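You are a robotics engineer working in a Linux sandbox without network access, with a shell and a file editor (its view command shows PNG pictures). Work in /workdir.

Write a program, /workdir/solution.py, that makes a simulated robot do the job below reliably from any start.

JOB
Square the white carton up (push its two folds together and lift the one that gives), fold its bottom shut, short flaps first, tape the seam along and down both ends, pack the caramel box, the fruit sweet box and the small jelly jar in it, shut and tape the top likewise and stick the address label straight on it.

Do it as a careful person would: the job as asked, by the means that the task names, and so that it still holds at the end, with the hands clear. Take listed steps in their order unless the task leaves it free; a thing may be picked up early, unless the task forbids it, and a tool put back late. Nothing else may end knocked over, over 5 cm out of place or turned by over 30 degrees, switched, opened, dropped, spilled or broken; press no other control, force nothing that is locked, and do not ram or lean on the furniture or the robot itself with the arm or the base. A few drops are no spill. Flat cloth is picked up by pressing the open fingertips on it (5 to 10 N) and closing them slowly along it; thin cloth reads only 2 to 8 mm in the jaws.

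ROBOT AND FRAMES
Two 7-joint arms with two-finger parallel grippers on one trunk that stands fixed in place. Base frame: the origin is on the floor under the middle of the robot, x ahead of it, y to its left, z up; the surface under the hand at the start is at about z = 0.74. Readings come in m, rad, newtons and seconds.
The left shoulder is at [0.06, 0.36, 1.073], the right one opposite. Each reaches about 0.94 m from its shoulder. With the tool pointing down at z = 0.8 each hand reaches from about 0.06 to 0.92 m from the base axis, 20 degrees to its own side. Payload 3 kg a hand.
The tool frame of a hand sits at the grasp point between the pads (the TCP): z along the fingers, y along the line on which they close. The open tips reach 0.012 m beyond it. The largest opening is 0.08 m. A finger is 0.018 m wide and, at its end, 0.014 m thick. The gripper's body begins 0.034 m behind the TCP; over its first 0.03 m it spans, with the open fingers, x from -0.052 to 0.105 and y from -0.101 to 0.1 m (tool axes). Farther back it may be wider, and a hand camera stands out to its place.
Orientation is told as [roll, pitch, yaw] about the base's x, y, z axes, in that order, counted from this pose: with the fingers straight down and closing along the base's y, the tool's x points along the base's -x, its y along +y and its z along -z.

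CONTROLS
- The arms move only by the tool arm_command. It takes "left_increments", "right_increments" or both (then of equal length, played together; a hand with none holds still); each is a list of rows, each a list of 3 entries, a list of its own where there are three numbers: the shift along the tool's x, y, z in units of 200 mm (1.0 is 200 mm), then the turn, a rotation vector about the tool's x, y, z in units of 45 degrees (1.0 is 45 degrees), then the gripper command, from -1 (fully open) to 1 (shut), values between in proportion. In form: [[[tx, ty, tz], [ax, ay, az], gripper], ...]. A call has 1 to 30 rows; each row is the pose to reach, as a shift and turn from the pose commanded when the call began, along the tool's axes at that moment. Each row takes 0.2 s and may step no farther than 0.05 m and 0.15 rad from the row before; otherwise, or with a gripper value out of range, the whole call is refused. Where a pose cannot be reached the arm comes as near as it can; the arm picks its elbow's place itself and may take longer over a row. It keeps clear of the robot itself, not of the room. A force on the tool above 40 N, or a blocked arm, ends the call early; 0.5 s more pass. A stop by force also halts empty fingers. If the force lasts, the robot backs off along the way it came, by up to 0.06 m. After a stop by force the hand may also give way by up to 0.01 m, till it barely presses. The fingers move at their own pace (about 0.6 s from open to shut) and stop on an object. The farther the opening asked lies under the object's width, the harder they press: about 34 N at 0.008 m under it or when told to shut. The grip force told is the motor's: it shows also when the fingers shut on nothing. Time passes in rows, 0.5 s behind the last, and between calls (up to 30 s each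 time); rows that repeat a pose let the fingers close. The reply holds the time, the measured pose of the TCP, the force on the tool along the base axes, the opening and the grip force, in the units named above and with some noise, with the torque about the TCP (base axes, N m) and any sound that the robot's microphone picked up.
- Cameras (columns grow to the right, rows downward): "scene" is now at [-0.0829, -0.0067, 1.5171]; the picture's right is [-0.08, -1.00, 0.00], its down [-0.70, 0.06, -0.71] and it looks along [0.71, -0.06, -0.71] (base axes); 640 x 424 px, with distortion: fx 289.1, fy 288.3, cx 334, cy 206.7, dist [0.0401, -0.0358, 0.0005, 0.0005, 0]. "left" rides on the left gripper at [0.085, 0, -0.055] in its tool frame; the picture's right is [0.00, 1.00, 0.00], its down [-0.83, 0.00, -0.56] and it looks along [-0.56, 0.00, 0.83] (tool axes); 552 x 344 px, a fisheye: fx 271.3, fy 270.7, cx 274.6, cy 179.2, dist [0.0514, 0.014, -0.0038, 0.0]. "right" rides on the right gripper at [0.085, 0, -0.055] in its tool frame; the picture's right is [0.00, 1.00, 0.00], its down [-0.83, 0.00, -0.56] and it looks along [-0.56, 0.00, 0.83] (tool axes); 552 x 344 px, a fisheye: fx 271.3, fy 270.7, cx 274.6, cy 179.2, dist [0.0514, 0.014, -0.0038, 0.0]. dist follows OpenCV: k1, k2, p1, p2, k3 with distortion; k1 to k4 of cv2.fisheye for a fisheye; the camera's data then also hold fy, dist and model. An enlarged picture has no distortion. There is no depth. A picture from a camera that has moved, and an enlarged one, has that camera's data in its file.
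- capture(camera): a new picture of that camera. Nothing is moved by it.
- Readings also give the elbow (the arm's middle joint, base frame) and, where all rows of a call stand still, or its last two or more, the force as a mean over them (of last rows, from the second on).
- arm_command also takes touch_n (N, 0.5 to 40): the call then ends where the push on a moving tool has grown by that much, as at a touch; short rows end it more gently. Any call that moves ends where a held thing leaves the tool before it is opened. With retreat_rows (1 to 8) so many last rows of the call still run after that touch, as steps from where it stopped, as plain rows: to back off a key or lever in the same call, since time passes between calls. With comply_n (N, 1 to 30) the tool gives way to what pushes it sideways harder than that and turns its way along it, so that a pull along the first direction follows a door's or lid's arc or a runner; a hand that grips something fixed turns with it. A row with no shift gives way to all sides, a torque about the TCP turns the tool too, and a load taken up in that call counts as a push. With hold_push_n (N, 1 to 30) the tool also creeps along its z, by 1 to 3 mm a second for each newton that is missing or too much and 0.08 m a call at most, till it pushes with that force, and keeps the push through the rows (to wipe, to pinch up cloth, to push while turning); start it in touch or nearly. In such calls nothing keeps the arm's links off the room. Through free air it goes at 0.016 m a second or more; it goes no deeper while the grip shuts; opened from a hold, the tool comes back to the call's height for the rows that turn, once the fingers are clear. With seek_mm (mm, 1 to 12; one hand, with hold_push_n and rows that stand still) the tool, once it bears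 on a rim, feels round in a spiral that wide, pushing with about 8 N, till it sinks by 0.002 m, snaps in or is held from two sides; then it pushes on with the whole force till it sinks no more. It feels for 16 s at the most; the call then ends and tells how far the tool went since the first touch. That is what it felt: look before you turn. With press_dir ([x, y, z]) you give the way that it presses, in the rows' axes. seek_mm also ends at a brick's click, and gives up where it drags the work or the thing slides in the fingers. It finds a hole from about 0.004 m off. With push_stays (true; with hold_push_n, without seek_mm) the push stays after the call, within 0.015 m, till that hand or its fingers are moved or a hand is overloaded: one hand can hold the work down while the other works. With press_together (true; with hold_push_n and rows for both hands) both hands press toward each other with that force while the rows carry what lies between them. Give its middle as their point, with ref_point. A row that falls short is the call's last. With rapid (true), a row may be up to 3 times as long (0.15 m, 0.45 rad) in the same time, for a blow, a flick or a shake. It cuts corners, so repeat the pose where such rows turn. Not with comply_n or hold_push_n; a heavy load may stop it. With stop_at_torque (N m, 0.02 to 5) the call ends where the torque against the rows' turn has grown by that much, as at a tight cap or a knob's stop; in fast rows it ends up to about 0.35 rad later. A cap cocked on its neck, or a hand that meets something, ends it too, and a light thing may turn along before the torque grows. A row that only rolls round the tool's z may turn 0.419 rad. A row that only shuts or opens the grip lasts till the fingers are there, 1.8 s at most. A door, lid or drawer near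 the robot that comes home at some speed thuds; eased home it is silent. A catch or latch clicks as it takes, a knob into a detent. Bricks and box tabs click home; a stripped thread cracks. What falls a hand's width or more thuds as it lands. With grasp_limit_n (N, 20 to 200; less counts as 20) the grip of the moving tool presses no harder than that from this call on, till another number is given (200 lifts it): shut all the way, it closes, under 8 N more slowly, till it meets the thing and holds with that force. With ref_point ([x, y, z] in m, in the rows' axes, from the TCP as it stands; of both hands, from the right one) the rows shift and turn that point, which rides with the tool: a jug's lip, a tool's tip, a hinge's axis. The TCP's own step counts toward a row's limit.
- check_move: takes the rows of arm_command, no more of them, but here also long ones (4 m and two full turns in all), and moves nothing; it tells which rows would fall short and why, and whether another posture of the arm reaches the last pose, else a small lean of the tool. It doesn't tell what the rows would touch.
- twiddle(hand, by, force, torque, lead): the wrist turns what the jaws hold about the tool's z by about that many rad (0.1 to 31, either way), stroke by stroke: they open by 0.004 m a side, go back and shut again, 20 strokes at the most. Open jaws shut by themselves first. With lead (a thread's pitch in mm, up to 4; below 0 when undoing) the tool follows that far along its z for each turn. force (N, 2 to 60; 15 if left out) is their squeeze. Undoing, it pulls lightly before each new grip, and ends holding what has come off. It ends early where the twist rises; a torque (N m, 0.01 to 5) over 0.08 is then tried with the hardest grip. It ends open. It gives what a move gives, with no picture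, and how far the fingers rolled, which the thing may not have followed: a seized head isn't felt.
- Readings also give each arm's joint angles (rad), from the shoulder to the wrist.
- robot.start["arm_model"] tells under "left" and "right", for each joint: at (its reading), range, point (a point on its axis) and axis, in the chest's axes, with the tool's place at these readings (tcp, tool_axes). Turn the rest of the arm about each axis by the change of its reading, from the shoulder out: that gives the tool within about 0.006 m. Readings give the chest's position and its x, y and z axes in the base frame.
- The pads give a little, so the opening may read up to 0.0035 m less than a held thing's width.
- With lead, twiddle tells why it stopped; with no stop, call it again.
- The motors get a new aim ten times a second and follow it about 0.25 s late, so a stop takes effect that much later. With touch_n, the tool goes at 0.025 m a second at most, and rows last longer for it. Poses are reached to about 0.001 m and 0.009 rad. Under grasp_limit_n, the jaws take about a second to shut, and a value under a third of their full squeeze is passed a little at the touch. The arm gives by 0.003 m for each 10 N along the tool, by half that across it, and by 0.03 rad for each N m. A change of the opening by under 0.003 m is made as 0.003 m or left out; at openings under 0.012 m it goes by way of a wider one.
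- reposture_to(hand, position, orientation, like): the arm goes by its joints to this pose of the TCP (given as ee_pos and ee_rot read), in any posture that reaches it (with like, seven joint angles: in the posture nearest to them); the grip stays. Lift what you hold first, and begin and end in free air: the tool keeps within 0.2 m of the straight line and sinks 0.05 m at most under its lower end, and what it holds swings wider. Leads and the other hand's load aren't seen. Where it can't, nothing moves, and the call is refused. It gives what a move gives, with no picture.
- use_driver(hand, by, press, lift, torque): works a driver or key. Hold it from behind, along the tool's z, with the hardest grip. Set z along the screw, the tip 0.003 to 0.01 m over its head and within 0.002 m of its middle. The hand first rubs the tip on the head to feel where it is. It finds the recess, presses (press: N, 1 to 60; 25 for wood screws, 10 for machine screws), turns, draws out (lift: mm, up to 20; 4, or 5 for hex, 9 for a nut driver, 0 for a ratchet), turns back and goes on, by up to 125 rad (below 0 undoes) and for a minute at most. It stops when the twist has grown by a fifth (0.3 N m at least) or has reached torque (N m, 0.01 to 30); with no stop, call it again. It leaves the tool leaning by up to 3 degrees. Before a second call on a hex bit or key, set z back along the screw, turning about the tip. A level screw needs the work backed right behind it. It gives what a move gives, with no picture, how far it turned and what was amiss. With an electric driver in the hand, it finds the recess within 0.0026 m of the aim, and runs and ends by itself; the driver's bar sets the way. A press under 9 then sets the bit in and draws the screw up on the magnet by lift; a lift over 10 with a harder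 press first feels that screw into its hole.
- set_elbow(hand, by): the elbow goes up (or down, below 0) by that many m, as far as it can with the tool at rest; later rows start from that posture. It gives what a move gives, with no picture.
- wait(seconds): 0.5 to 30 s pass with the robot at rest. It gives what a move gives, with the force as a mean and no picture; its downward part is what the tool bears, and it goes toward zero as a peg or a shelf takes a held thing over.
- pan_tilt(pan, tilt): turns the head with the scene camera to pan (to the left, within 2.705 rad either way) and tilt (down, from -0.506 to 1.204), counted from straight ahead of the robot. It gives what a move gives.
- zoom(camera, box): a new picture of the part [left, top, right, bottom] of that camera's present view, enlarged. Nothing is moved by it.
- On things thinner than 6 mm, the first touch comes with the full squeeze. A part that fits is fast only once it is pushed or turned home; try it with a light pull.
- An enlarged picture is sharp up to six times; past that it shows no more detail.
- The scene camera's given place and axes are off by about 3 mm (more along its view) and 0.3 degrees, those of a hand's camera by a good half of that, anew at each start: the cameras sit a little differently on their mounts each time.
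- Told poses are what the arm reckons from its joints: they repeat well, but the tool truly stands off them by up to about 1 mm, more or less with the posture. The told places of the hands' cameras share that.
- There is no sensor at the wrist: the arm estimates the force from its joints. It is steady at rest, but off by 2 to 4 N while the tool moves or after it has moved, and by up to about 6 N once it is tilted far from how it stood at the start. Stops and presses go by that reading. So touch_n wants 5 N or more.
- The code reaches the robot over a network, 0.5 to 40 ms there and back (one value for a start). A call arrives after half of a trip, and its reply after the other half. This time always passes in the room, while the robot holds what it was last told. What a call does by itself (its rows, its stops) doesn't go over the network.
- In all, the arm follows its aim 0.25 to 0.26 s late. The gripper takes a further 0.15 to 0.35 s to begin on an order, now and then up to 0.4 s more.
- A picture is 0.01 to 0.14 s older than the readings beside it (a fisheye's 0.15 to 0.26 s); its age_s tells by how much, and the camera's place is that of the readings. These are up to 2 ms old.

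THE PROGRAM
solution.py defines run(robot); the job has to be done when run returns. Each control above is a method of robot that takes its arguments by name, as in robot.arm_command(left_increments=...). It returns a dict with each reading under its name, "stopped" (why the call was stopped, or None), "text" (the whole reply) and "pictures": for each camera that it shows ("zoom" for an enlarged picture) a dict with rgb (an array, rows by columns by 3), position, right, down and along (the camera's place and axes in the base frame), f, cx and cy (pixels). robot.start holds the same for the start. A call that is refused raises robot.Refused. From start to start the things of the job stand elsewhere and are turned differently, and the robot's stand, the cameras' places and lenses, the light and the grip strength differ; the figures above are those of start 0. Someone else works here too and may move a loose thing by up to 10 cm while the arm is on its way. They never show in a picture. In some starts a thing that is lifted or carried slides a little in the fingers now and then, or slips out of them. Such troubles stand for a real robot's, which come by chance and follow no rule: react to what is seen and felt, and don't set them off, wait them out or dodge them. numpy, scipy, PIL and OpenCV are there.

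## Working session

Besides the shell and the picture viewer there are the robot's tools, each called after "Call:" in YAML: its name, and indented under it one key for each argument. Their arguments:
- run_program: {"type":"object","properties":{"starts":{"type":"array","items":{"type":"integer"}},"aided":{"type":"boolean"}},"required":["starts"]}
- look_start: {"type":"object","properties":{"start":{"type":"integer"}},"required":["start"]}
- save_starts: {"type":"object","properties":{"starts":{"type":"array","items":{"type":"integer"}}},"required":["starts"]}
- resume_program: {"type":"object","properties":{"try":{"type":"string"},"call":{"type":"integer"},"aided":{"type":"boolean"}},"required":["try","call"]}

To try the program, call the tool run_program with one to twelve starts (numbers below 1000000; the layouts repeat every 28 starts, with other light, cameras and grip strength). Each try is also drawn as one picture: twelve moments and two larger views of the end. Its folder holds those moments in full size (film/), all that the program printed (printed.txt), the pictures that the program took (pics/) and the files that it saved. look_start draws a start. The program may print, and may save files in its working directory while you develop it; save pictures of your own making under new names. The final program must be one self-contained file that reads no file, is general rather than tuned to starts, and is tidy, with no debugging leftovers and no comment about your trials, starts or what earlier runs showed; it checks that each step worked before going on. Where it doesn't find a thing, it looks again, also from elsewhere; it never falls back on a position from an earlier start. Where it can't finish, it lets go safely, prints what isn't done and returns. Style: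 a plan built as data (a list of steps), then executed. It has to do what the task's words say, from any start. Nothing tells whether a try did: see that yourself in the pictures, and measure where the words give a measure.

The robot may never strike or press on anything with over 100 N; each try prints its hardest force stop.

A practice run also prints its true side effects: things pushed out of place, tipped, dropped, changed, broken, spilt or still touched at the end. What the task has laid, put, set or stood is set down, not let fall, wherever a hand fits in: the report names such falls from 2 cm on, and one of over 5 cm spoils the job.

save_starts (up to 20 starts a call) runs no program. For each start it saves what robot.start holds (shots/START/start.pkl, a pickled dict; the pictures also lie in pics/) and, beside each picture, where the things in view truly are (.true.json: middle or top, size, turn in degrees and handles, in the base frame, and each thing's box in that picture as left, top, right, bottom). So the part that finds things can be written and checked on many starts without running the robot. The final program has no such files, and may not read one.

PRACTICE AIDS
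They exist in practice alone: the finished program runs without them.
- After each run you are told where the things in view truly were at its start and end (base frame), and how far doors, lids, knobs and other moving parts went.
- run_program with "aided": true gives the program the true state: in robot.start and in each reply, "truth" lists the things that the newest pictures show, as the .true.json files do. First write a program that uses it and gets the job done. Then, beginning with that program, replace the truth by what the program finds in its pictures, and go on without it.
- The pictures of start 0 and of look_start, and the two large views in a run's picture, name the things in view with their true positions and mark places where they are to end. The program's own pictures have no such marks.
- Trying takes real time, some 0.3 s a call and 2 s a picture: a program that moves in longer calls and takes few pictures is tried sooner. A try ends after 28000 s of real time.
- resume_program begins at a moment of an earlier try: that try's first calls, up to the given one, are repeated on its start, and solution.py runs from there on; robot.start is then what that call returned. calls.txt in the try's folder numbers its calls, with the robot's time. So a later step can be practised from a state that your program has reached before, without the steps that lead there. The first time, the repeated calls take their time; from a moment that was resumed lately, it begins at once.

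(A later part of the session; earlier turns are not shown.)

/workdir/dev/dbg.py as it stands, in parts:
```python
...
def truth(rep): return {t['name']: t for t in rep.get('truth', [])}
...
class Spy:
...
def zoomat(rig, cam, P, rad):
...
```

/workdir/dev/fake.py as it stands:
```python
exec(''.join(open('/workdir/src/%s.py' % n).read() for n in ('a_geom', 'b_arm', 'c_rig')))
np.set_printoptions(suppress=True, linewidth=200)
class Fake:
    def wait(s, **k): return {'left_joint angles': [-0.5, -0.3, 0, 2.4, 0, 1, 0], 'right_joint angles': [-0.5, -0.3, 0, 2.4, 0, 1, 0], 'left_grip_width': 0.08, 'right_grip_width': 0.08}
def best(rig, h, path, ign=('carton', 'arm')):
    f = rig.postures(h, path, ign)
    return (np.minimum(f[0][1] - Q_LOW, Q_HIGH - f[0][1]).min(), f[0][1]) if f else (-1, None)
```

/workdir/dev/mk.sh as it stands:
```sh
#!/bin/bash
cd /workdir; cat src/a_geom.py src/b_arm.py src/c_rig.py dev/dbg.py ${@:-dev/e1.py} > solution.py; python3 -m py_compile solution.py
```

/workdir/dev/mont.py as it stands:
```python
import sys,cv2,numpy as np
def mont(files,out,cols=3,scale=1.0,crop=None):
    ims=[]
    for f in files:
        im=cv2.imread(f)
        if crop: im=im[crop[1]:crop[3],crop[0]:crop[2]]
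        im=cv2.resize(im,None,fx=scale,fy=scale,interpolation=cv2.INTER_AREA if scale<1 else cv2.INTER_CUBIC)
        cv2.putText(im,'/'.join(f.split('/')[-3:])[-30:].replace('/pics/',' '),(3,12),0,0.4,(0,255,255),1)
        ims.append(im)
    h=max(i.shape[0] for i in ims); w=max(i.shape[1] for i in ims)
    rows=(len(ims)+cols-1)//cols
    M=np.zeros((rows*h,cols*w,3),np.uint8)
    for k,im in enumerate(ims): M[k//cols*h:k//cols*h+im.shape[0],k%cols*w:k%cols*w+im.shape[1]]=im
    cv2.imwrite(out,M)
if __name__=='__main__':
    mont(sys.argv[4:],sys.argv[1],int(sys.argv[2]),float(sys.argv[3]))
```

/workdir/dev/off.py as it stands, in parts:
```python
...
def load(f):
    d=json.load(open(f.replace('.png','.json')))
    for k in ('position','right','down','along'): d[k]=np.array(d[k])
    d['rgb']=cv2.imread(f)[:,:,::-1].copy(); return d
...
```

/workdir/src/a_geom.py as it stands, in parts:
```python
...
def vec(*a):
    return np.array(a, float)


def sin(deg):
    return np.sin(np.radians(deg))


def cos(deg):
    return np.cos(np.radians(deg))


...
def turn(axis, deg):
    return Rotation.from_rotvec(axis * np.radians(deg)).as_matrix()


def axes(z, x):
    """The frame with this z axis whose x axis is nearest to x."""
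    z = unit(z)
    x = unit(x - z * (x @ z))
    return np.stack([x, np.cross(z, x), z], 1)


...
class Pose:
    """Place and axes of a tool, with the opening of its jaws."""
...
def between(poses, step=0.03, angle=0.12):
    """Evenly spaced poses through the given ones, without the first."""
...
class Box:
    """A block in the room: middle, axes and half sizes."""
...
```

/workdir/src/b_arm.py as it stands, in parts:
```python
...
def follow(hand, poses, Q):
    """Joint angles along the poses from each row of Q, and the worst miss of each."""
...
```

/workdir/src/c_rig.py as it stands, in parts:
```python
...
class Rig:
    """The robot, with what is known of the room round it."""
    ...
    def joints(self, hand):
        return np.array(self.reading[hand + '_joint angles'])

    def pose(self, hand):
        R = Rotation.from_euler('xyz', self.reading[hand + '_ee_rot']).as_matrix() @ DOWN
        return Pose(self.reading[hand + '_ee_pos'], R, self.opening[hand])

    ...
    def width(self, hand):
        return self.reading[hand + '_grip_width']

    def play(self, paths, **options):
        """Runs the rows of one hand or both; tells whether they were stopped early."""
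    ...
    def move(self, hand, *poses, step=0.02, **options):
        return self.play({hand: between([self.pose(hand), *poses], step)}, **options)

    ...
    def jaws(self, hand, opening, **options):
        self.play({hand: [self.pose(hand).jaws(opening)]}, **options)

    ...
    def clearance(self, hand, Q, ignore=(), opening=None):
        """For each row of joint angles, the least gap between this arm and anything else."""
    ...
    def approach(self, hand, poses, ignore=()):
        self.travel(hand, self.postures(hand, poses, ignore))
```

```bash
cd /workdir; cat > dev/g0.py <<'E'
GRIP = vec(-0.041, -0.018, 0); ROLLER = vec(0.141, -0.05, 0); PHI = 25
GT = axes(vec(sin(PHI), 0, -cos(PHI)), X)
ROL = GT.T @ (ROLLER - GRIP)
def gun_load(): return [(*(GT.T @ (vec(x, y, 0) - GRIP)), r) for x, y, r in ((0.037, 0.008, 0.06), (0.13, -0.04, 0.03), (-0.14, -0.018, 0.02), (-0.1, -0.018, 0.02))]
class G:
    def __init__(s, rig, c, u, top):
        s.rig = rig; s.u = u; s.w = np.cross(Z, u); s.o = vec(c[0], c[1], top); s.C = np.stack([u, s.w, Z], 1)
    def at(s, a, b, h): return s.o + s.C @ vec(a, b, h)
    def gun(s, a, h, g):
        R = axes(-s.w, s.u * cos(g) - Z * sin(g))
        return Pose(s.at(a, 0, h) + R @ (GRIP - ROLLER), R @ GT, 0)
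    def hold(s, a, h=0, lean=20): return Pose(s.at(a, 0, 0.015 + h), axes(-Z * cos(lean) + s.u * sin(lean), -s.u), 0.08)
    def say(s, tag):
        rig = s.rig; say(rig, tag, s.C); T = truth(rig.reading); t = rig.pose('right')
        out = ['   roller', (s.C.T @ (t.p + t.R @ ROL - s.o)).round(4), 'tq', (s.C.T @ rig.reading['right_torque']).round(2), rig.width('right')]
        if 'red tape gun' in T: g = T['red tape gun']; out += ['gun off', (GT @ t.R.T @ (g['centre'] - t.p) + GRIP).round(3), (GT @ t.R.T @ (g['handles'][0] - t.p) + GRIP - vec(-0.0935, -0.018, 0)).round(3)]
        out += [v for k, v in T.items() if 'tape' in k and 'gun' not in k]
        print(*out)
def scene20(robot):
    robot = Spy(robot); rig = Rig(robot)
    c = vec(0.6005, -0.088, 0.879); u = turn(Z, -55.5) @ X; g = G(rig, c, u, c[2] + 0.0565)
    rig.room['carton'] = Box(c - Z * 0.04, g.C, (0.125, 0.09, 0.1))
    rig.room['leaflet'] = Box((1.05, -0.15, 0.87), np.eye(3), (0.14, 0.25, 0.14))
    rig.room['feeder'] = Box((0.502, -0.596, 0.777), np.eye(3), (0.07, 0.07, 0.04))
    return robot, rig, g
E
cat > dev/e1.py <<'E'
def run(robot):
    robot, rig, g = scene20(robot)
    Rg = turn(Z, -1); og = vec(0.759, -0.453, 0.769)
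    rig.room['gun'] = Box(og, Rg, (0.154, 0.063, 0.029)); rig.room['carton 2'] = Box(g.o, g.C, (0.125, 0.09, 0.06))
    grip = Pose(og + Rg @ GRIP, Rg @ GT, 0.04)
    rig.approach('right', [grip + Z * 0.08, grip], ['gun']); say(rig, 'over')
    rig.move('right', grip + Z * 0.015, step=0.01); rig.move('right', grip, step=0.003, touch_n=8); print(rig.pose('right').p - grip.p)
    rig.jaws('right', 0); print(rig.width('right'), rig.reading['right_grasp_force'])
    rig.move('right', grip.jaws(0) + Z * 0.1, step=0.01); del rig.room['gun']; rig.load['right'] = gun_load()
    robot.capture(camera='right'); rig.reading = robot.wait(seconds=0.5); g.say('lifted')
    rig.approach('left', [g.hold(-0.075, 0.08), g.hold(-0.075)], ['carton']); say(rig, 'over'); del rig.room['carton 2']
    rig.move('left', g.hold(-0.075, 0.0), step=0.005); rig.play({'left': [rig.pose('left')] * 5}, hold_push_n=18, push_stays=True, press_dir=(rig.pose('left').R.T @ -Z).tolist()); g.say('held')
    path = [g.gun(0.17, -0.05, 140), g.gun(0.136, 0, 140), g.gun(0.12, 0.0125, 115), g.gun(0.04, 0.0125, 115)]
    rig.approach('right', path, ['carton', 'arm']); g.say('ready'); print(rig.joints('left'), rig.joints('right'))
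    robot.capture(camera='left'); zoomat(rig, 'scene', g.at(0.1, 0, 0), 0.15)
E
dev/mk.sh dev/g0.py dev/e1.py
```

```text
(no output)
```

Call:
resume_program:
  try: "027_start20"
  call: 119
  aided: true

```text
start 20: the program ran to its end; ended at 451 s after 23 calls; force stops 0; side effects: gift carton back bottom is still touched; gift carton front bottom is still touched; gift gun is still touched; picture: runs/030_start20/film.png
truly, at the start (base frame, m): white carton middle [0.556, -0.059, 0.742], turned -78.0 degrees; caramel box middle [0.693, 0.192, 0.757], turned 68.0 degrees; white carton inside top [0.51, -0.068, 0.828], turned -78.0 degrees; fruit sweet box middle [0.559, 0.241, 0.755], turned 117.0 degrees; small jelly jar middle [0.862, 0.005, 0.769], turned 155.0 degrees; address label middle [0.476, -0.594, 0.815], turned -94.0 degrees; white carton back bottom flap middle [0.496, -0.244, 0.752], turned to 0.0 degrees (shut 90.0, open 0.0); white carton back wall middle [0.59, -0.225, 0.752], turned to 178.0 degrees (shut 90.0, open 0.0); white carton left wall middle [0.549, -0.024, 0.749], turned to 2.0 degrees (shut 90.0, open 0.0); white carton left top flap middle [0.64, -0.006, 0.749], turned to 0.0 degrees (shut 90.0, open 0.0); white carton back top flap middle [0.685, -0.206, 0.752], turned to 0.0 degrees (shut 90.0, open 0.0); white carton left bottom flap middle [0.459, -0.043, 0.749], turned to 0.0 degrees (shut 90.0, open 0.0); white carton front top flap middle [0.651, -0.039, 0.742], turned to 0.0 degrees (shut 90.0, open 0.0); white carton front bottom flap middle [0.462, -0.078, 0.742], turned to 0.0 degrees (shut 90.0, open 0.0); red tape gun middle [0.759, -0.453, 0.769], turned -1.0 degrees; label feeder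 middle [0.502, -0.596, 0.777], turned -94.0 degrees
truly, at the end (base frame, m): white carton middle [0.529, -0.137, 0.879], turned -55.0 degrees; caramel box middle [0.693, 0.192, 0.757], turned 68.0 degrees; white carton inside top [0.6, -0.088, 0.926], turned -55.0 degrees; fruit sweet box middle [0.559, 0.241, 0.755], turned 117.0 degrees; address label middle [0.476, -0.594, 0.815], turned -94.0 degrees; white carton left bottom flap middle [0.556, -0.023, 0.926], turned to 92.9 degrees (shut 90.0, open 0.0); red tape gun middle [0.776, -0.342, 0.938], turned 123.0 degrees; white carton left wall middle [0.532, 0.012, 0.879], turned to 89.6 degrees (shut 90.0, open 0.0); white carton back bottom flap middle [0.637, -0.064, 0.932], turned to 90.4 degrees (shut 90.0, open 0.0); white carton front bottom flap middle [0.565, -0.112, 0.932], turned to 90.4 degrees (shut 90.0, open 0.0); white carton back wall middle [0.672, -0.039, 0.879], turned to 90.4 degrees (shut 90.0, open 0.0); white carton right bottom flap middle [0.646, -0.153, 0.927], turned to 92.2 degrees (shut 90.0, open 0.0); white carton left top flap middle [0.532, 0.012, 0.787], turned to -0.0 degrees (shut 90.0, open 0.0); white carton front top flap middle [0.529, -0.137, 0.783], turned to 0.1 degrees (shut 90.0, open 0.0); white carton right wall middle [0.67, -0.188, 0.879], turned to 89.6 degrees (shut 90.0, open 0.0); leaflet middle [1.027, -0.136, 0.873], turned -89.0 degrees
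truly, parts that move: white carton back bottom flap turns from 90 (shut) to 0 (open) degrees: 0 at the start, 0 to 90.4 on the way, 90.4 at the end; white carton back wall turns from 90 (shut) to 0 (open) degrees: 178 at the start, 90.2 to 178 on the way, 90.4 at the end; white carton left wall turns from 90 (shut) to 0 (open) degrees: 2 at the start, 2 to 89.8 on the way, 89.6 at the end; white carton left top flap turns from 90 (shut) to 0 (open) degrees: 0 at the start, 0 to 0 on the way, -0 at the end; white carton back top flap turns from 90 (shut) to 0 (open) degrees: 0 at the start, 0 to 1.7 on the way, 1.6 at the end; white carton left bottom flap turns from 90 (shut) to 0 (open) degrees: 0 at the start, 0 to 92.9 on the way, 92.9 at the end; white carton front top flap turns from 90 (shut) to 0 (open) degrees: 0 at the start, 0 to 0.4 on the way, 0.1 at the end; white carton front bottom flap turns from 90 (shut) to 0 (open) degrees: 0 at the start, 0 to 90.4 on the way, 90.4 at the end
  reposture off by 0.04 [ 1.51  0.23 -1.53  2.39 -1.09 -0.47  0.07] [1.511, 0.209, -1.517, 2.4, -1.068, -0.452, 0.028]
  reposture off by 0.05 [ 0.12  0.27 -0.39  1.98 -0.89 -0.33 -1.7 ] [0.14, 0.278, -0.417, 1.974, -0.93, -0.33, -1.656]
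  reposture off by 0.06 [-0.57  0.29  0.17  1.78 -0.78 -0.26 -2.59] [-0.564, 0.297, 0.157, 1.768, -0.838, -0.257, -2.536]
  reposture off by 0.05 [-0.55  0.62  0.33  2.03 -0.55  0.12 -2.92] [-0.585, 0.621, 0.361, 2.021, -0.592, 0.134, -2.883]
over t426 FL [-1.  -0.7  0.4] FR [-0.4 -1.  -0.5] bb=50 fb=50 lb=93 rb=92 bt=2 th=89.8 c=[ 0.601 -0.088  0.879] yaw=-55.6 v=[-0.  0. -1.] 
[-0.0004921   0.00078171  0.0002    ]
0.022 22.8
lifted t435 FL [-0.3 -0.2  0.5] FR [ 0.8 -1.6 -3.4] bb=50 fb=50 lb=93 rb=92 bt=2 th=89.8 c=[ 0.601 -0.088  0.879] yaw=-55.5 v=[ 0. -0. -1.] 
   roller [ 0.5134  0.0101 -0.0679] tq [-0.23  0.06  0.08] 0.022 gun off [ 0.001  0.    -0.002] [0.    0.    0.002]
  reposture off by 0.08 [ 0.34  0.19  0.29  1.77  0.18  0.59 -0.42] [0.265, 0.188, 0.368, 1.775, 0.161, 0.588, -0.412]
over t440 FL [-1.7  0.1  3.3] FR [-0.3 -2.1 -3.6] bb=50 fb=50 lb=93 rb=92 th=89.8 c=[ 0.601 -0.088  0.879] yaw=-55.6 v=[-0.  0. -1.] 
held t445 FL [-2.  -3.1 12.7] FR [ 1.7 -0.9 -4.1] bb=89 fb=89 lb=93 rb=92 th=89.6 c=[ 0.6   -0.088  0.879] yaw=-55.3 v=[-0.  0. -1.] 
   roller [ 0.5134  0.0099 -0.0673] tq [-0.36  0.17  0.15] 0.022 gun off [ 0.001 -0.001 -0.001] [0.    0.    0.002]
ready t451 FL [-6.1 -0.9 17.9] FR [-1.1 -2.  -3.7] bb=90 fb=90 lb=93 rb=92 bt=2 th=89.6 c=[ 0.601 -0.088  0.879] yaw=-55.3 v=[-0.  0. -1.] 
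   roller [ 0.1706 -0.0004 -0.0509] tq [-0.09 -0.53 -0.19] 0.022 gun off [ 0.001 -0.001 -0.001] [ 0.001 -0.001  0.001]
[ 0.372  0.298  0.283  2.145  0.087  0.384 -0.421] [-0.454  0.597  0.321  1.752  1.536  0.939 -1.374]
```

```bash
cd /workdir; tail -1 runs/030_start20/calls.txt; python3 dev/mont.py view/m.png 3 1 runs/030_start20/pics/*left.png runs/030_start20/pics/*zoom.png $(ls runs/030_start20/film/* | tail -1)
```

```text
142 451.2 s zoom
```

View /workdir/view/m.png

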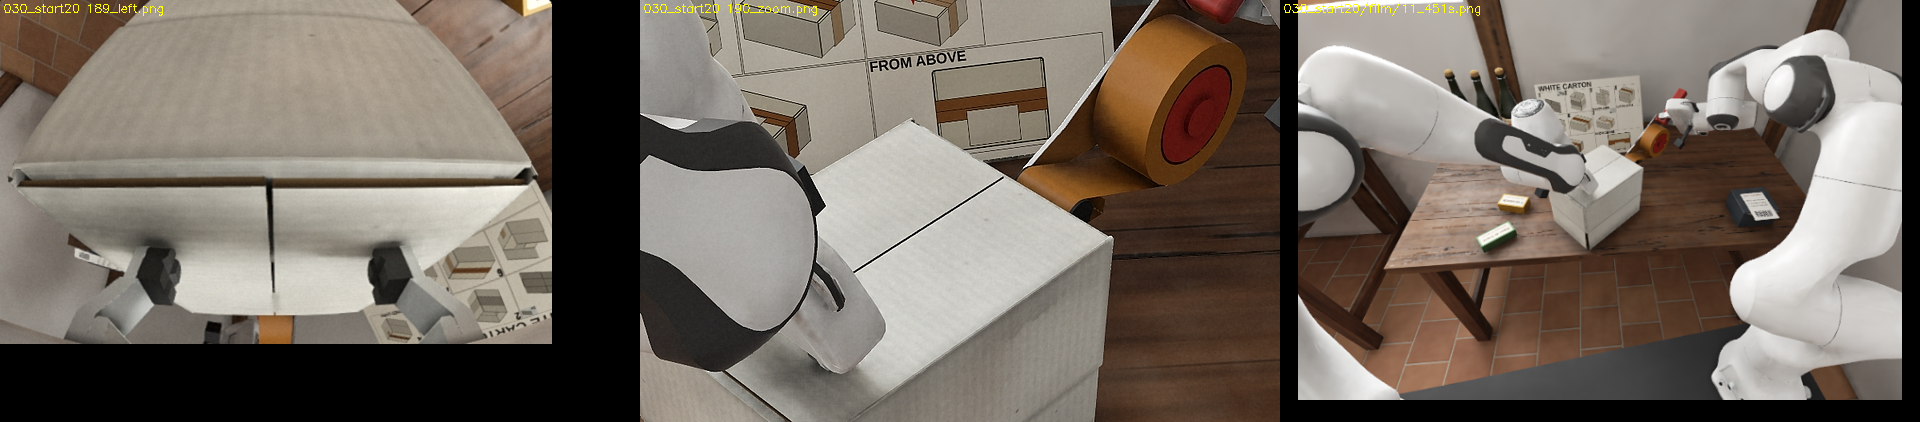

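```bash
cd /workdir; cat > dev/e1.py <<'E'
def run(robot):
    robot, rig, g = scene20(robot)
    rig.load['right'] = gun_load(); rig.opening['right'] = 0
    rig.move('right', g.gun(0.143, -0.05, 140), step=0.005); g.say('near')
    for a in (0.138, 0.136, 0.134, 0.132):
        rig.move('right', g.gun(a, -0.05, 140), step=0.002); g.say('in %.3f' % a)
    for h in (-0.04, -0.02, -0.006):
        rig.move('right', g.gun(0.132, h, 140), step=0.003); g.say('up %.3f' % h)
    rig.play({'right': [g.gun(0.1205 + 0.0125 * cos(a), -0.003 + 0.0125 * sin(a), 140 - 25 * a / 90) for a in range(0, 91, 5)]}); g.say('corner')
    zoomat(rig, 'scene', g.at(0.1, 0, 0), 0.08)
    for a in (0.1, 0.05):
        rig.move('right', g.gun(a, 0.0095, 115), step=0.004); g.say('along %.3f' % a)
    zoomat(rig, 'scene', g.at(0.1, 0, 0), 0.08); robot.capture(camera='left')
    print(list(robot.T))
E
dev/mk.sh dev/g0.py dev/e1.py
```

```text
(no output)
```

Call:
resume_program:
  try: "030_start20"
  call: 142
  aided: true

```text
start 20: the program ran to its end; ended at 472 s after 15 calls; force stops 0; side effects: gift carton back bottom is still touched; gift carton front bottom is still touched; gift gun is still touched; picture: runs/031_start20/film.png
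truly, at the start (base frame, m): white carton middle [0.556, -0.059, 0.742], turned -78.0 degrees; caramel box middle [0.693, 0.192, 0.757], turned 68.0 degrees; white carton inside top [0.51, -0.068, 0.828], turned -78.0 degrees; fruit sweet box middle [0.559, 0.241, 0.755], turned 117.0 degrees; small jelly jar middle [0.862, 0.005, 0.769], turned 155.0 degrees; address label middle [0.476, -0.594, 0.815], turned -94.0 degrees; white carton back bottom flap middle [0.496, -0.244, 0.752], turned to 0.0 degrees (shut 90.0, open 0.0); white carton back wall middle [0.59, -0.225, 0.752], turned to 178.0 degrees (shut 90.0, open 0.0); white carton left wall middle [0.549, -0.024, 0.749], turned to 2.0 degrees (shut 90.0, open 0.0); white carton left top flap middle [0.64, -0.006, 0.749], turned to 0.0 degrees (shut 90.0, open 0.0); white carton back top flap middle [0.685, -0.206, 0.752], turned to 0.0 degrees (shut 90.0, open 0.0); white carton left bottom flap middle [0.459, -0.043, 0.749], turned to 0.0 degrees (shut 90.0, open 0.0); white carton front top flap middle [0.651, -0.039, 0.742], turned to 0.0 degrees (shut 90.0, open 0.0); white carton front bottom flap middle [0.462, -0.078, 0.742], turned to 0.0 degrees (shut 90.0, open 0.0); red tape gun middle [0.759, -0.453, 0.769], turned -1.0 degrees; label feeder middle [0.502, -0.596, 0.777], turned -94.0 degrees
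truly, at the end (base frame, m): white carton middle [0.529, -0.137, 0.879], turned -55.0 degrees; caramel box middle [0.693, 0.192, 0.757], turned 68.0 degrees; white carton inside top [0.6, -0.088, 0.926], turned -55.0 degrees; fruit sweet box middle [0.559, 0.241, 0.755], turned 117.0 degrees; address label middle [0.476, -0.594, 0.815], turned -94.0 degrees; white carton left bottom flap middle [0.556, -0.023, 0.926], turned to 92.9 degrees (shut 90.0, open 0.0); red tape gun middle [0.687, -0.213, 1.05], turned 123.0 degrees; white carton left wall middle [0.532, 0.012, 0.879], turned to 89.7 degrees (shut 90.0, open 0.0); white carton back bottom flap middle [0.637, -0.063, 0.932], turned to 90.4 degrees (shut 90.0, open 0.0); white carton front bottom flap middle [0.565, -0.112, 0.932], turned to 90.4 degrees (shut 90.0, open 0.0); white carton back wall middle [0.672, -0.039, 0.879], turned to 90.3 degrees (shut 90.0, open 0.0); white carton right bottom flap middle [0.646, -0.153, 0.926], turned to 92.6 degrees (shut 90.0, open 0.0); white carton left top flap middle [0.532, 0.012, 0.787], turned to -0.0 degrees (shut 90.0, open 0.0); white carton front top flap middle [0.529, -0.137, 0.783], turned to 0.1 degrees (shut 90.0, open 0.0); white carton right wall middle [0.67, -0.188, 0.879], turned to 89.7 degrees (shut 90.0, open 0.0); white carton right top flap middle [0.67, -0.188, 0.787], turned to 0.0 degrees (shut 90.0, open 0.0)
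truly, parts that move: white carton back bottom flap turns from 90 (shut) to 0 (open) degrees: 0 at the start, 0 to 90.4 on the way, 90.4 at the end; white carton back wall turns from 90 (shut) to 0 (open) degrees: 178 at the start, 90.2 to 178 on the way, 90.3 at the end; white carton left wall turns from 90 (shut) to 0 (open) degrees: 2 at the start, 2 to 89.8 on the way, 89.7 at the end; white carton left top flap turns from 90 (shut) to 0 (open) degrees: 0 at the start, 0 to 0 on the way, -0 at the end; white carton back top flap turns from 90 (shut) to 0 (open) degrees: 0 at the start, 0 to 1.7 on the way, 1.6 at the end; white carton left bottom flap turns from 90 (shut) to 0 (open) degrees: 0 at the start, 0 to 92.9 on the way, 92.9 at the end; white carton front top flap turns from 90 (shut) to 0 (open) degrees: 0 at the start, 0 to 0.4 on the way, 0.1 at the end; white carton front bottom flap turns from 90 (shut) to 0 (open) degrees: 0 at the start, 0 to 90.4 on the way, 90.4 at the end
18.3] FR [ 4.6 -1.8 -3.8] bb=90 fb=90 lb=93 rb=92 bt=2 th=89.6 c=[ 0.601 -0.088  0.879] yaw=-55.3 v=[-0.  0. -1.] 
   roller [ 0.1371 -0.0004 -0.0519] tq [-0.06 -1.02  0.11] 0.022 gun off [ 0.    -0.001 -0.001] [ 0.001 -0.     0.001]
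in 0.132 t458 FL [-6.5 -1.1 18.2] FR [ 6.9 -0.6 -3.7] bb=90 fb=90 lb=93 rb=92 bt=2 th=89.6 c=[ 0.601 -0.088  0.879] yaw=-55.3 v=[-0.  0. -1.] 
   roller [ 0.1339 -0.0008 -0.05  ] tq [ 0.05 -1.16  0.06] 0.0224 gun off [-0.     0.001 -0.001] [ 0.001 -0.002  0.001]
up -0.040 t459 FL [-7.5 -1.5 18.9] FR [ 3.4 -1.5 -3.6] bb=90 fb=90 lb=93 rb=92 bt=2 th=89.6 c=[ 0.601 -0.088  0.879] yaw=-55.4 v=[-0.  0. -1.] 
   roller [ 0.1322 -0.0004 -0.0407] tq [-0.11 -1.27 -0.29] 0.0229 gun off [ 0.     0.001 -0.001] [ 0.001 -0.003  0.001]
up -0.020 t461 FL [-6.5 -1.1 18.1] FR [ 4.  -0.8 -3.7] bb=90 fb=90 lb=93 rb=92 bt=2 th=89.6 c=[ 0.601 -0.088  0.879] yaw=-55.4 v=[-0.  0. -1.] 
   roller [ 0.1311  0.0013 -0.0193] tq [-0.19 -1.16  0.01] 0.0231 gun off [-0.     0.002 -0.001] [ 0.001 -0.004  0.   ]
up -0.006 t463 FL [-6.6 -1.2 18.3] FR [ 1.8 -0.5 -4. ] bb=90 fb=90 lb=93 rb=92 bt=2 th=89.6 c=[ 0.601 -0.088  0.879] yaw=-55.4 v=[-0.  0. -1.] 
   roller [ 0.1313 -0.0008 -0.0045] tq [ 0.09 -0.98 -0.24] 0.0231 gun off [-0.001  0.002 -0.001] [ 0.001 -0.004  0.001]
corner t467 FL [-6.1 -0.9 18. ] FR [-1.8 -1.  -3.2] bb=90 fb=90 lb=93 rb=93 bt=2 th=89.7 c=[ 0.601 -0.088  0.879] yaw=-55.4 v=[-0.  0. -1.] 
   roller [ 0.1171 -0.0002  0.0112] tq [-0.08 -0.41 -0.33] 0.022 gun off [ 0.002 -0.001 -0.   ] [ 0.002 -0.     0.001]
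along 0.100 t469 FL [-6.1 -1.1 17.9] FR [-0.3 -0.9 -0.1] bb=90 fb=90 lb=93 rb=93 bt=2 th=89.7 c=[ 0.601 -0.088  0.879] yaw=-55.4 v=[-0.  0. -1.] 
   roller [0.0989 0.     0.0113] tq [-0.15  0.09 -0.23] 0.022 gun off [ 0.001 -0.001 -0.001] [ 0.002 -0.001  0.001]
along 0.050 t472 FL [-5.5 -0.8 17.5] FR [ 0.1 -1.3  3.4] bb=90 fb=90 lb=93 rb=93 bt=2 th=89.7 c=[ 0.601 -0.088  0.879] yaw=-55.4 v=[-0.  0. -1.] 
   roller [0.0484 0.0002 0.01  ] tq [-0.21  0.18 -0.07] 0.022 gun off [ 0.002 -0.001 -0.   ] [0.001 0.    0.   ]
['white carton', 'caramel box', 'white carton inside', 'fruit sweet box', 'small jelly jar', 'address label', 'white carton left bottom flap', 'red tape gun', 'white carton left wall', 'white carton back bottom flap', 'white carton front bottom flap', 'white carton back wall', 'white carton right bottom flap', 'white carton left top flap', 'white carton back top flap', 'white carton front top flap', 'white carton right wall']
```

```bash
cd /workdir; tail -1 runs/031_start20/calls.txt; head -8 runs/031_start20/printed.txt; python3 dev/mont.py view/m.png 3 1 runs/031_start20/pics/*zoom.png runs/031_start20/pics/*left.png
```

```text
157 471.8 s capture
near t454 FL [-5.5 -0.9 17.6] FR [-0.5 -1.  -3.3] bb=90 fb=90 lb=93 rb=92 bt=2 th=89.6 c=[ 0.601 -0.088  0.879] yaw=-55.4 v=[-0.  0. -1.] 
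   roller [ 0.1429  0.0011 -0.0497] tq [-0.15 -0.59  0.  ] 0.022 gun off [ 0.001 -0.001 -0.002] [0.001 0.    0.001]
in 0.138 t455 FL [-6.6 -1.2 18.2] FR [-0.9 -1.9 -3.9] bb=90 fb=90 lb=93 rb=92 bt=2 th=89.6 c=[ 0.601 -0.088  0.879] yaw=-55.4 v=[-0.  0. -1.] 
   roller [ 0.1377  0.0004 -0.0494] tq [-0.06 -0.56 -0.02] 0.022 gun off [ 0.    -0.    -0.001] [0.001 0.    0.001]
in 0.136 t456 FL [-6.6 -1.1 18.3] FR [ 0.8 -1.8 -4. ] bb=90 fb=90 lb=93 rb=92 bt=2 th=89.6 c=[ 0.601 -0.088  0.879] yaw=-55.3 v=[-0.  0. -1.] 
   roller [ 0.1373 -0.0006 -0.0515] tq [-0.02 -0.69  0.05] 0.022 gun off [ 0.    -0.001 -0.002] [-0.    -0.     0.001]
in 0.134 t457 FL [-6.7 -1.3 18.3] FR [ 4.6 -1.8 -3.8] bb=90 fb=90 lb=93 rb=92 bt=2 th=89.6 c=[ 0.601 -0.088  0.879] yaw=-55.3 v=[-0.  0. -1.] 
   roller [ 0.1371 -0.0004 -0.0519] tq [-0.06 -1.02  0.11] 0.022 gun off [ 0.    -0.001 -0.001] [ 0.001 -0.     0.001]
```

View /workdir/view/m.png

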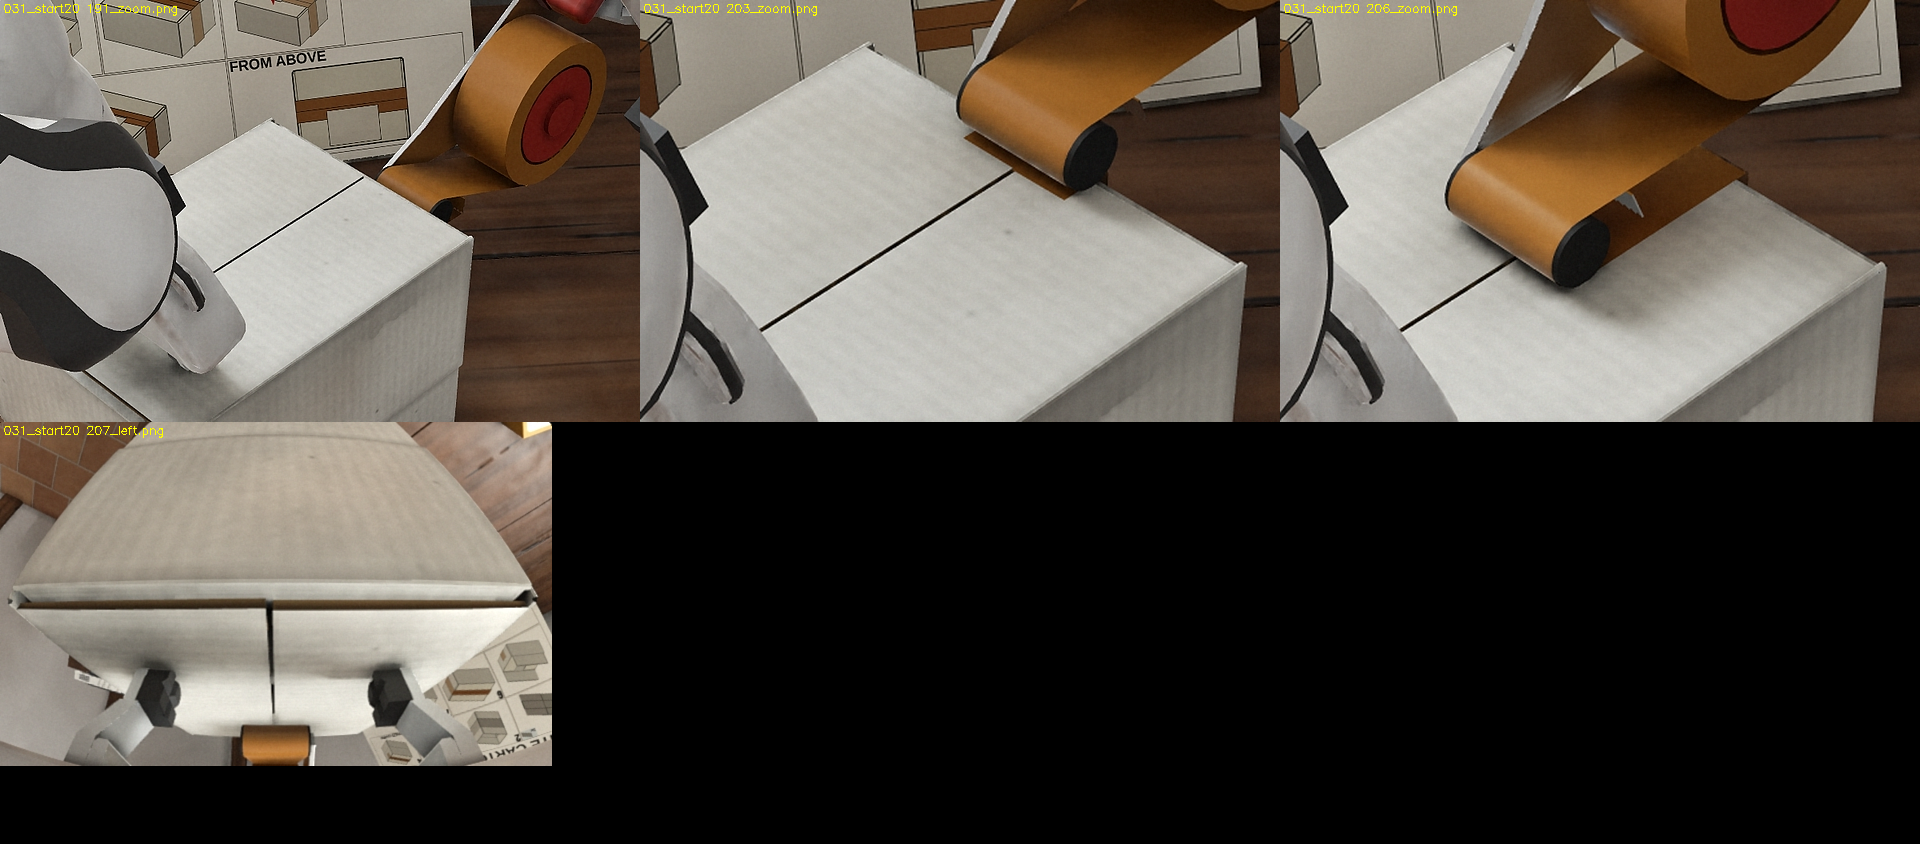

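```bash
cd /workdir
cat > /tmp/t.py <<'E'
exec(open('/workdir/dev/fake.py').read()); exec(open('/workdir/dev/g0.py').read())
rig=Rig(Fake())
g=G(rig,vec(0.6005,-0.088),turn(Z,-55.5)@X,0.9355)
q=vec(-0.454,0.597,0.321,1.752,1.536,0.939,-1.374)
K=[(0.17,-0.05,140),(0.136,0,140),(0.12,0.0125,115),(0.05,0.0125,115),(-0.05,0.0125,90),(-0.12,0.0125,60),(-0.136,0,30),(-0.136,-0.05,30),(-0.136,-0.05,60)]
for a,b in zip(K,K[1:]):
    t,m=follow('right',between([g.gun(*a),g.gun(*b)],0.01),q[None]); q=t[0,-1]; print(b,q.round(2),m.round(4))
E
python3 /tmp/t.py
```

```text
(0.136, 0, 140) [-0.45  0.45  0.35  1.86  1.57  0.92 -1.33] [0.0001]
(0.12, 0.0125, 115) [-0.36  0.17  0.41  2.03  1.65  0.65 -1.6 ] [0.0002]
(0.05, 0.0125, 115) [-0.3   0.07  0.47  2.14  1.79  0.58 -1.66] [0.0002]
(-0.05, 0.0125, 90) [-0.16 -0.08  0.73  2.13  2.47  0.09 -2.44] [0.]
(-0.12, 0.0125, 60) [-0.86 -0.73  1.61  2.    2.86 -0.08 -2.62] [0.0002]
(-0.136, 0, 30) [-0.89 -1.26  1.74  1.8   2.85 -0.28 -2.57] [0.]
(-0.136, -0.05, 30) [-0.9  -1.38  1.79  1.8   2.86 -0.26 -2.46] [0.0001]
(-0.136, -0.05, 60) [-0.89 -0.92  1.7   2.05  2.84  0.01 -2.4 ] [0.]
```

```bash
cd /workdir; cat > dev/e1.py <<'E'
def run(robot):
    robot, rig, g = scene20(robot)
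    rig.load['right'] = gun_load(); rig.opening['right'] = 0
    rig.move('left', g.hold(-0.075, 0.05), step=0.005); g.say('left up')
    rig.move('right', g.gun(0.05, 0.02, 115), step=0.002); g.say('gun up')
    rig.reading = robot.wait(seconds=15); g.say('wait')
    zoomat(rig, 'scene', g.at(0.08, 0, 0), 0.08)
    rig.move('right', g.gun(0.05, 0.0105, 115), step=0.002); g.say('gun down')
    side = Pose(g.at(-0.03, 0.068, 0.015), axes(-Z * cos(25) - g.w * sin(25), g.w), 0.08)
    rig.approach('left', [side + Z * 0.03, side], ['carton']); print(rig.joints('left'))
    K = [(-0.03, 0.0105, 90), (-0.12, 0.0105, 50)]
    for k in K:
        t, m = follow('right', between([rig.pose('right'), g.gun(*k)]), rig.joints('right')[None]); c = rig.clearance('right', t[0], ['carton']).min(); print('clear', c)
        if c < -0.008: return
        rig.move('right', g.gun(*k), step=0.005); g.say('along %s' % (k,)); print(rig.joints('right'))
    zoomat(rig, 'scene', g.at(0, 0, 0), 0.12); robot.capture(camera='left')
E
dev/mk.sh dev/g0.py dev/e1.py
```

```text
(no output)
```

Call:
resume_program:
  try: "031_start20"
  call: 157
  aided: true

```text
start 20: the program ran to its end; ended at 508 s after 11 calls; force stops 0; side effects: gift gun is still touched; picture: runs/032_start20/film.png
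truly, at the start (base frame, m): white carton middle [0.556, -0.059, 0.742], turned -78.0 degrees; caramel box middle [0.693, 0.192, 0.757], turned 68.0 degrees; white carton inside top [0.51, -0.068, 0.828], turned -78.0 degrees; fruit sweet box middle [0.559, 0.241, 0.755], turned 117.0 degrees; small jelly jar middle [0.862, 0.005, 0.769], turned 155.0 degrees; address label middle [0.476, -0.594, 0.815], turned -94.0 degrees; white carton back bottom flap middle [0.496, -0.244, 0.752], turned to 0.0 degrees (shut 90.0, open 0.0); white carton back wall middle [0.59, -0.225, 0.752], turned to 178.0 degrees (shut 90.0, open 0.0); white carton left wall middle [0.549, -0.024, 0.749], turned to 2.0 degrees (shut 90.0, open 0.0); white carton left top flap middle [0.64, -0.006, 0.749], turned to 0.0 degrees (shut 90.0, open 0.0); white carton back top flap middle [0.685, -0.206, 0.752], turned to 0.0 degrees (shut 90.0, open 0.0); white carton left bottom flap middle [0.459, -0.043, 0.749], turned to 0.0 degrees (shut 90.0, open 0.0); white carton front top flap middle [0.651, -0.039, 0.742], turned to 0.0 degrees (shut 90.0, open 0.0); white carton front bottom flap middle [0.462, -0.078, 0.742], turned to 0.0 degrees (shut 90.0, open 0.0); red tape gun middle [0.759, -0.453, 0.769], turned -1.0 degrees; label feeder middle [0.502, -0.596, 0.777], turned -94.0 degrees
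truly, at the end (base frame, m): white carton middle [0.529, -0.137, 0.879], turned -55.0 degrees; caramel box middle [0.693, 0.192, 0.757], turned 68.0 degrees; white carton inside top [0.6, -0.088, 0.926], turned -55.0 degrees; fruit sweet box middle [0.559, 0.241, 0.755], turned 117.0 degrees; small jelly jar middle [0.862, 0.005, 0.769], turned 155.0 degrees; address label middle [0.476, -0.594, 0.815], turned -94.0 degrees; white carton back bottom flap middle [0.637, -0.064, 0.932], turned to 90.4 degrees (shut 90.0, open 0.0); red tape gun middle [0.612, -0.103, 1.086], turned 120.0 degrees; white carton left bottom flap middle [0.556, -0.023, 0.926], turned to 92.9 degrees (shut 90.0, open 0.0); white carton back wall middle [0.672, -0.039, 0.879], turned to 90.3 degrees (shut 90.0, open 0.0); white carton front bottom flap middle [0.564, -0.113, 0.932], turned to 90.4 degrees (shut 90.0, open 0.0); white carton right bottom flap middle [0.645, -0.153, 0.926], turned to 92.5 degrees (shut 90.0, open 0.0); white carton left wall middle [0.531, 0.012, 0.879], turned to 89.7 degrees (shut 90.0, open 0.0); white carton right wall middle [0.67, -0.188, 0.879], turned to 89.7 degrees (shut 90.0, open 0.0); white carton left top flap middle [0.531, 0.012, 0.787], turned to -0.0 degrees (shut 90.0, open 0.0); white carton front top flap middle [0.529, -0.137, 0.783], turned to 0.4 degrees (shut 90.0, open 0.0)
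truly, parts that move: white carton back bottom flap turns from 90 (shut) to 0 (open) degrees: 0 at the start, 0 to 90.4 on the way, 90.4 at the end; white carton back wall turns from 90 (shut) to 0 (open) degrees: 178 at the start, 90.3 to 178 on the way, 90.3 at the end; white carton left wall turns from 90 (shut) to 0 (open) degrees: 2 at the start, 2 to 89.7 on the way, 89.7 at the end; white carton left top flap turns from 90 (shut) to 0 (open) degrees: 0 at the start, 0 to 0 on the way, -0 at the end; white carton back top flap turns from 90 (shut) to 0 (open) degrees: 0 at the start, 0 to 0 on the way, 0 at the end; white carton left bottom flap turns from 90 (shut) to 0 (open) degrees: 0 at the start, 0 to 92.9 on the way, 92.9 at the end; white carton front top flap turns from 90 (shut) to 0 (open) degrees: 0 at the start, 0 to 0.4 on the way, 0.4 at the end; white carton front bottom flap turns from 90 (shut) to 0 (open) degrees: 0 at the start, 0 to 90.4 on the way, 90.4 at the end
left up t476 FL [-1.5 -0.7  0.4] FR [ 0.  -0.9  3.1] bb=90 fb=90 lb=93 rb=93 th=89.7 c=[ 0.6   -0.088  0.879] yaw=-55.4 v=[-0.  0. -1.] 
   roller [0.0485 0.0001 0.0098] tq [-0.12  0.29 -0.15] 0.022 gun off [ 0.001 -0.001 -0.   ] [ 0.002  0.001 -0.   ]
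gun up t477 FL [-1.4 -0.8  0.4] FR [-0.4 -0.3 -3.1] bb=90 fb=90 lb=93 rb=93 th=89.7 c=[ 0.6   -0.088  0.879] yaw=-55.4 v=[-0.  0. -1.] 
   roller [0.0532 0.0015 0.0166] tq [-0.17 -0.39 -0.01] 0.022 gun off [ 0.002 -0.001 -0.   ] [ 0.001 -0.     0.   ]
wait t493 FL [-1.5 -0.7  0.3] FR [-0.4 -0.3 -3. ] bb=90 fb=90 lb=93 rb=93 th=89.7 c=[ 0.6   -0.088  0.879] yaw=-55.4 v=[-0.  0. -1.] 
   roller [0.0533 0.0014 0.0165] tq [-0.17 -0.38 -0.01] 0.022 gun off [ 0.001 -0.001  0.   ] [ 0.001 -0.    -0.   ]
gun down t494 FL [-1.4 -0.   0.7] FR [-0.4 -1.3 -1.6] bb=90 fb=90 lb=93 rb=93 th=89.7 c=[ 0.6   -0.088  0.879] yaw=-55.4 v=[-0.  0. -1.] 
   roller [ 0.0496 -0.0007  0.0113] tq [-0.42 -0.22 -0.07] 0.022 gun off [ 0.002 -0.001 -0.001] [ 0.002 -0.     0.   ]
[ 0.122  0.735  0.52   1.321  0.059  1.337 -2.002]
clear -0.005170788951430685
along (-0.03, 0.0105, 90) t508 FL [-0.1 -1.6  2.2] FR [ 0.3 -1.4  4.2] bb=90 fb=90 lb=93 rb=92 th=89.7 c=[ 0.6   -0.088  0.879] yaw=-55.4 v=[ 0.  0. -1.] 
   roller [-0.0293  0.0001  0.0109] tq [-0.08 -0.17 -0.06] 0.0222 gun off [ 0.001 -0.002 -0.001] [ 0.002  0.001 -0.   ]
[-0.134 -0.07   0.663  2.152  2.351  0.131 -2.349]
clear -0.10000399853090343
```

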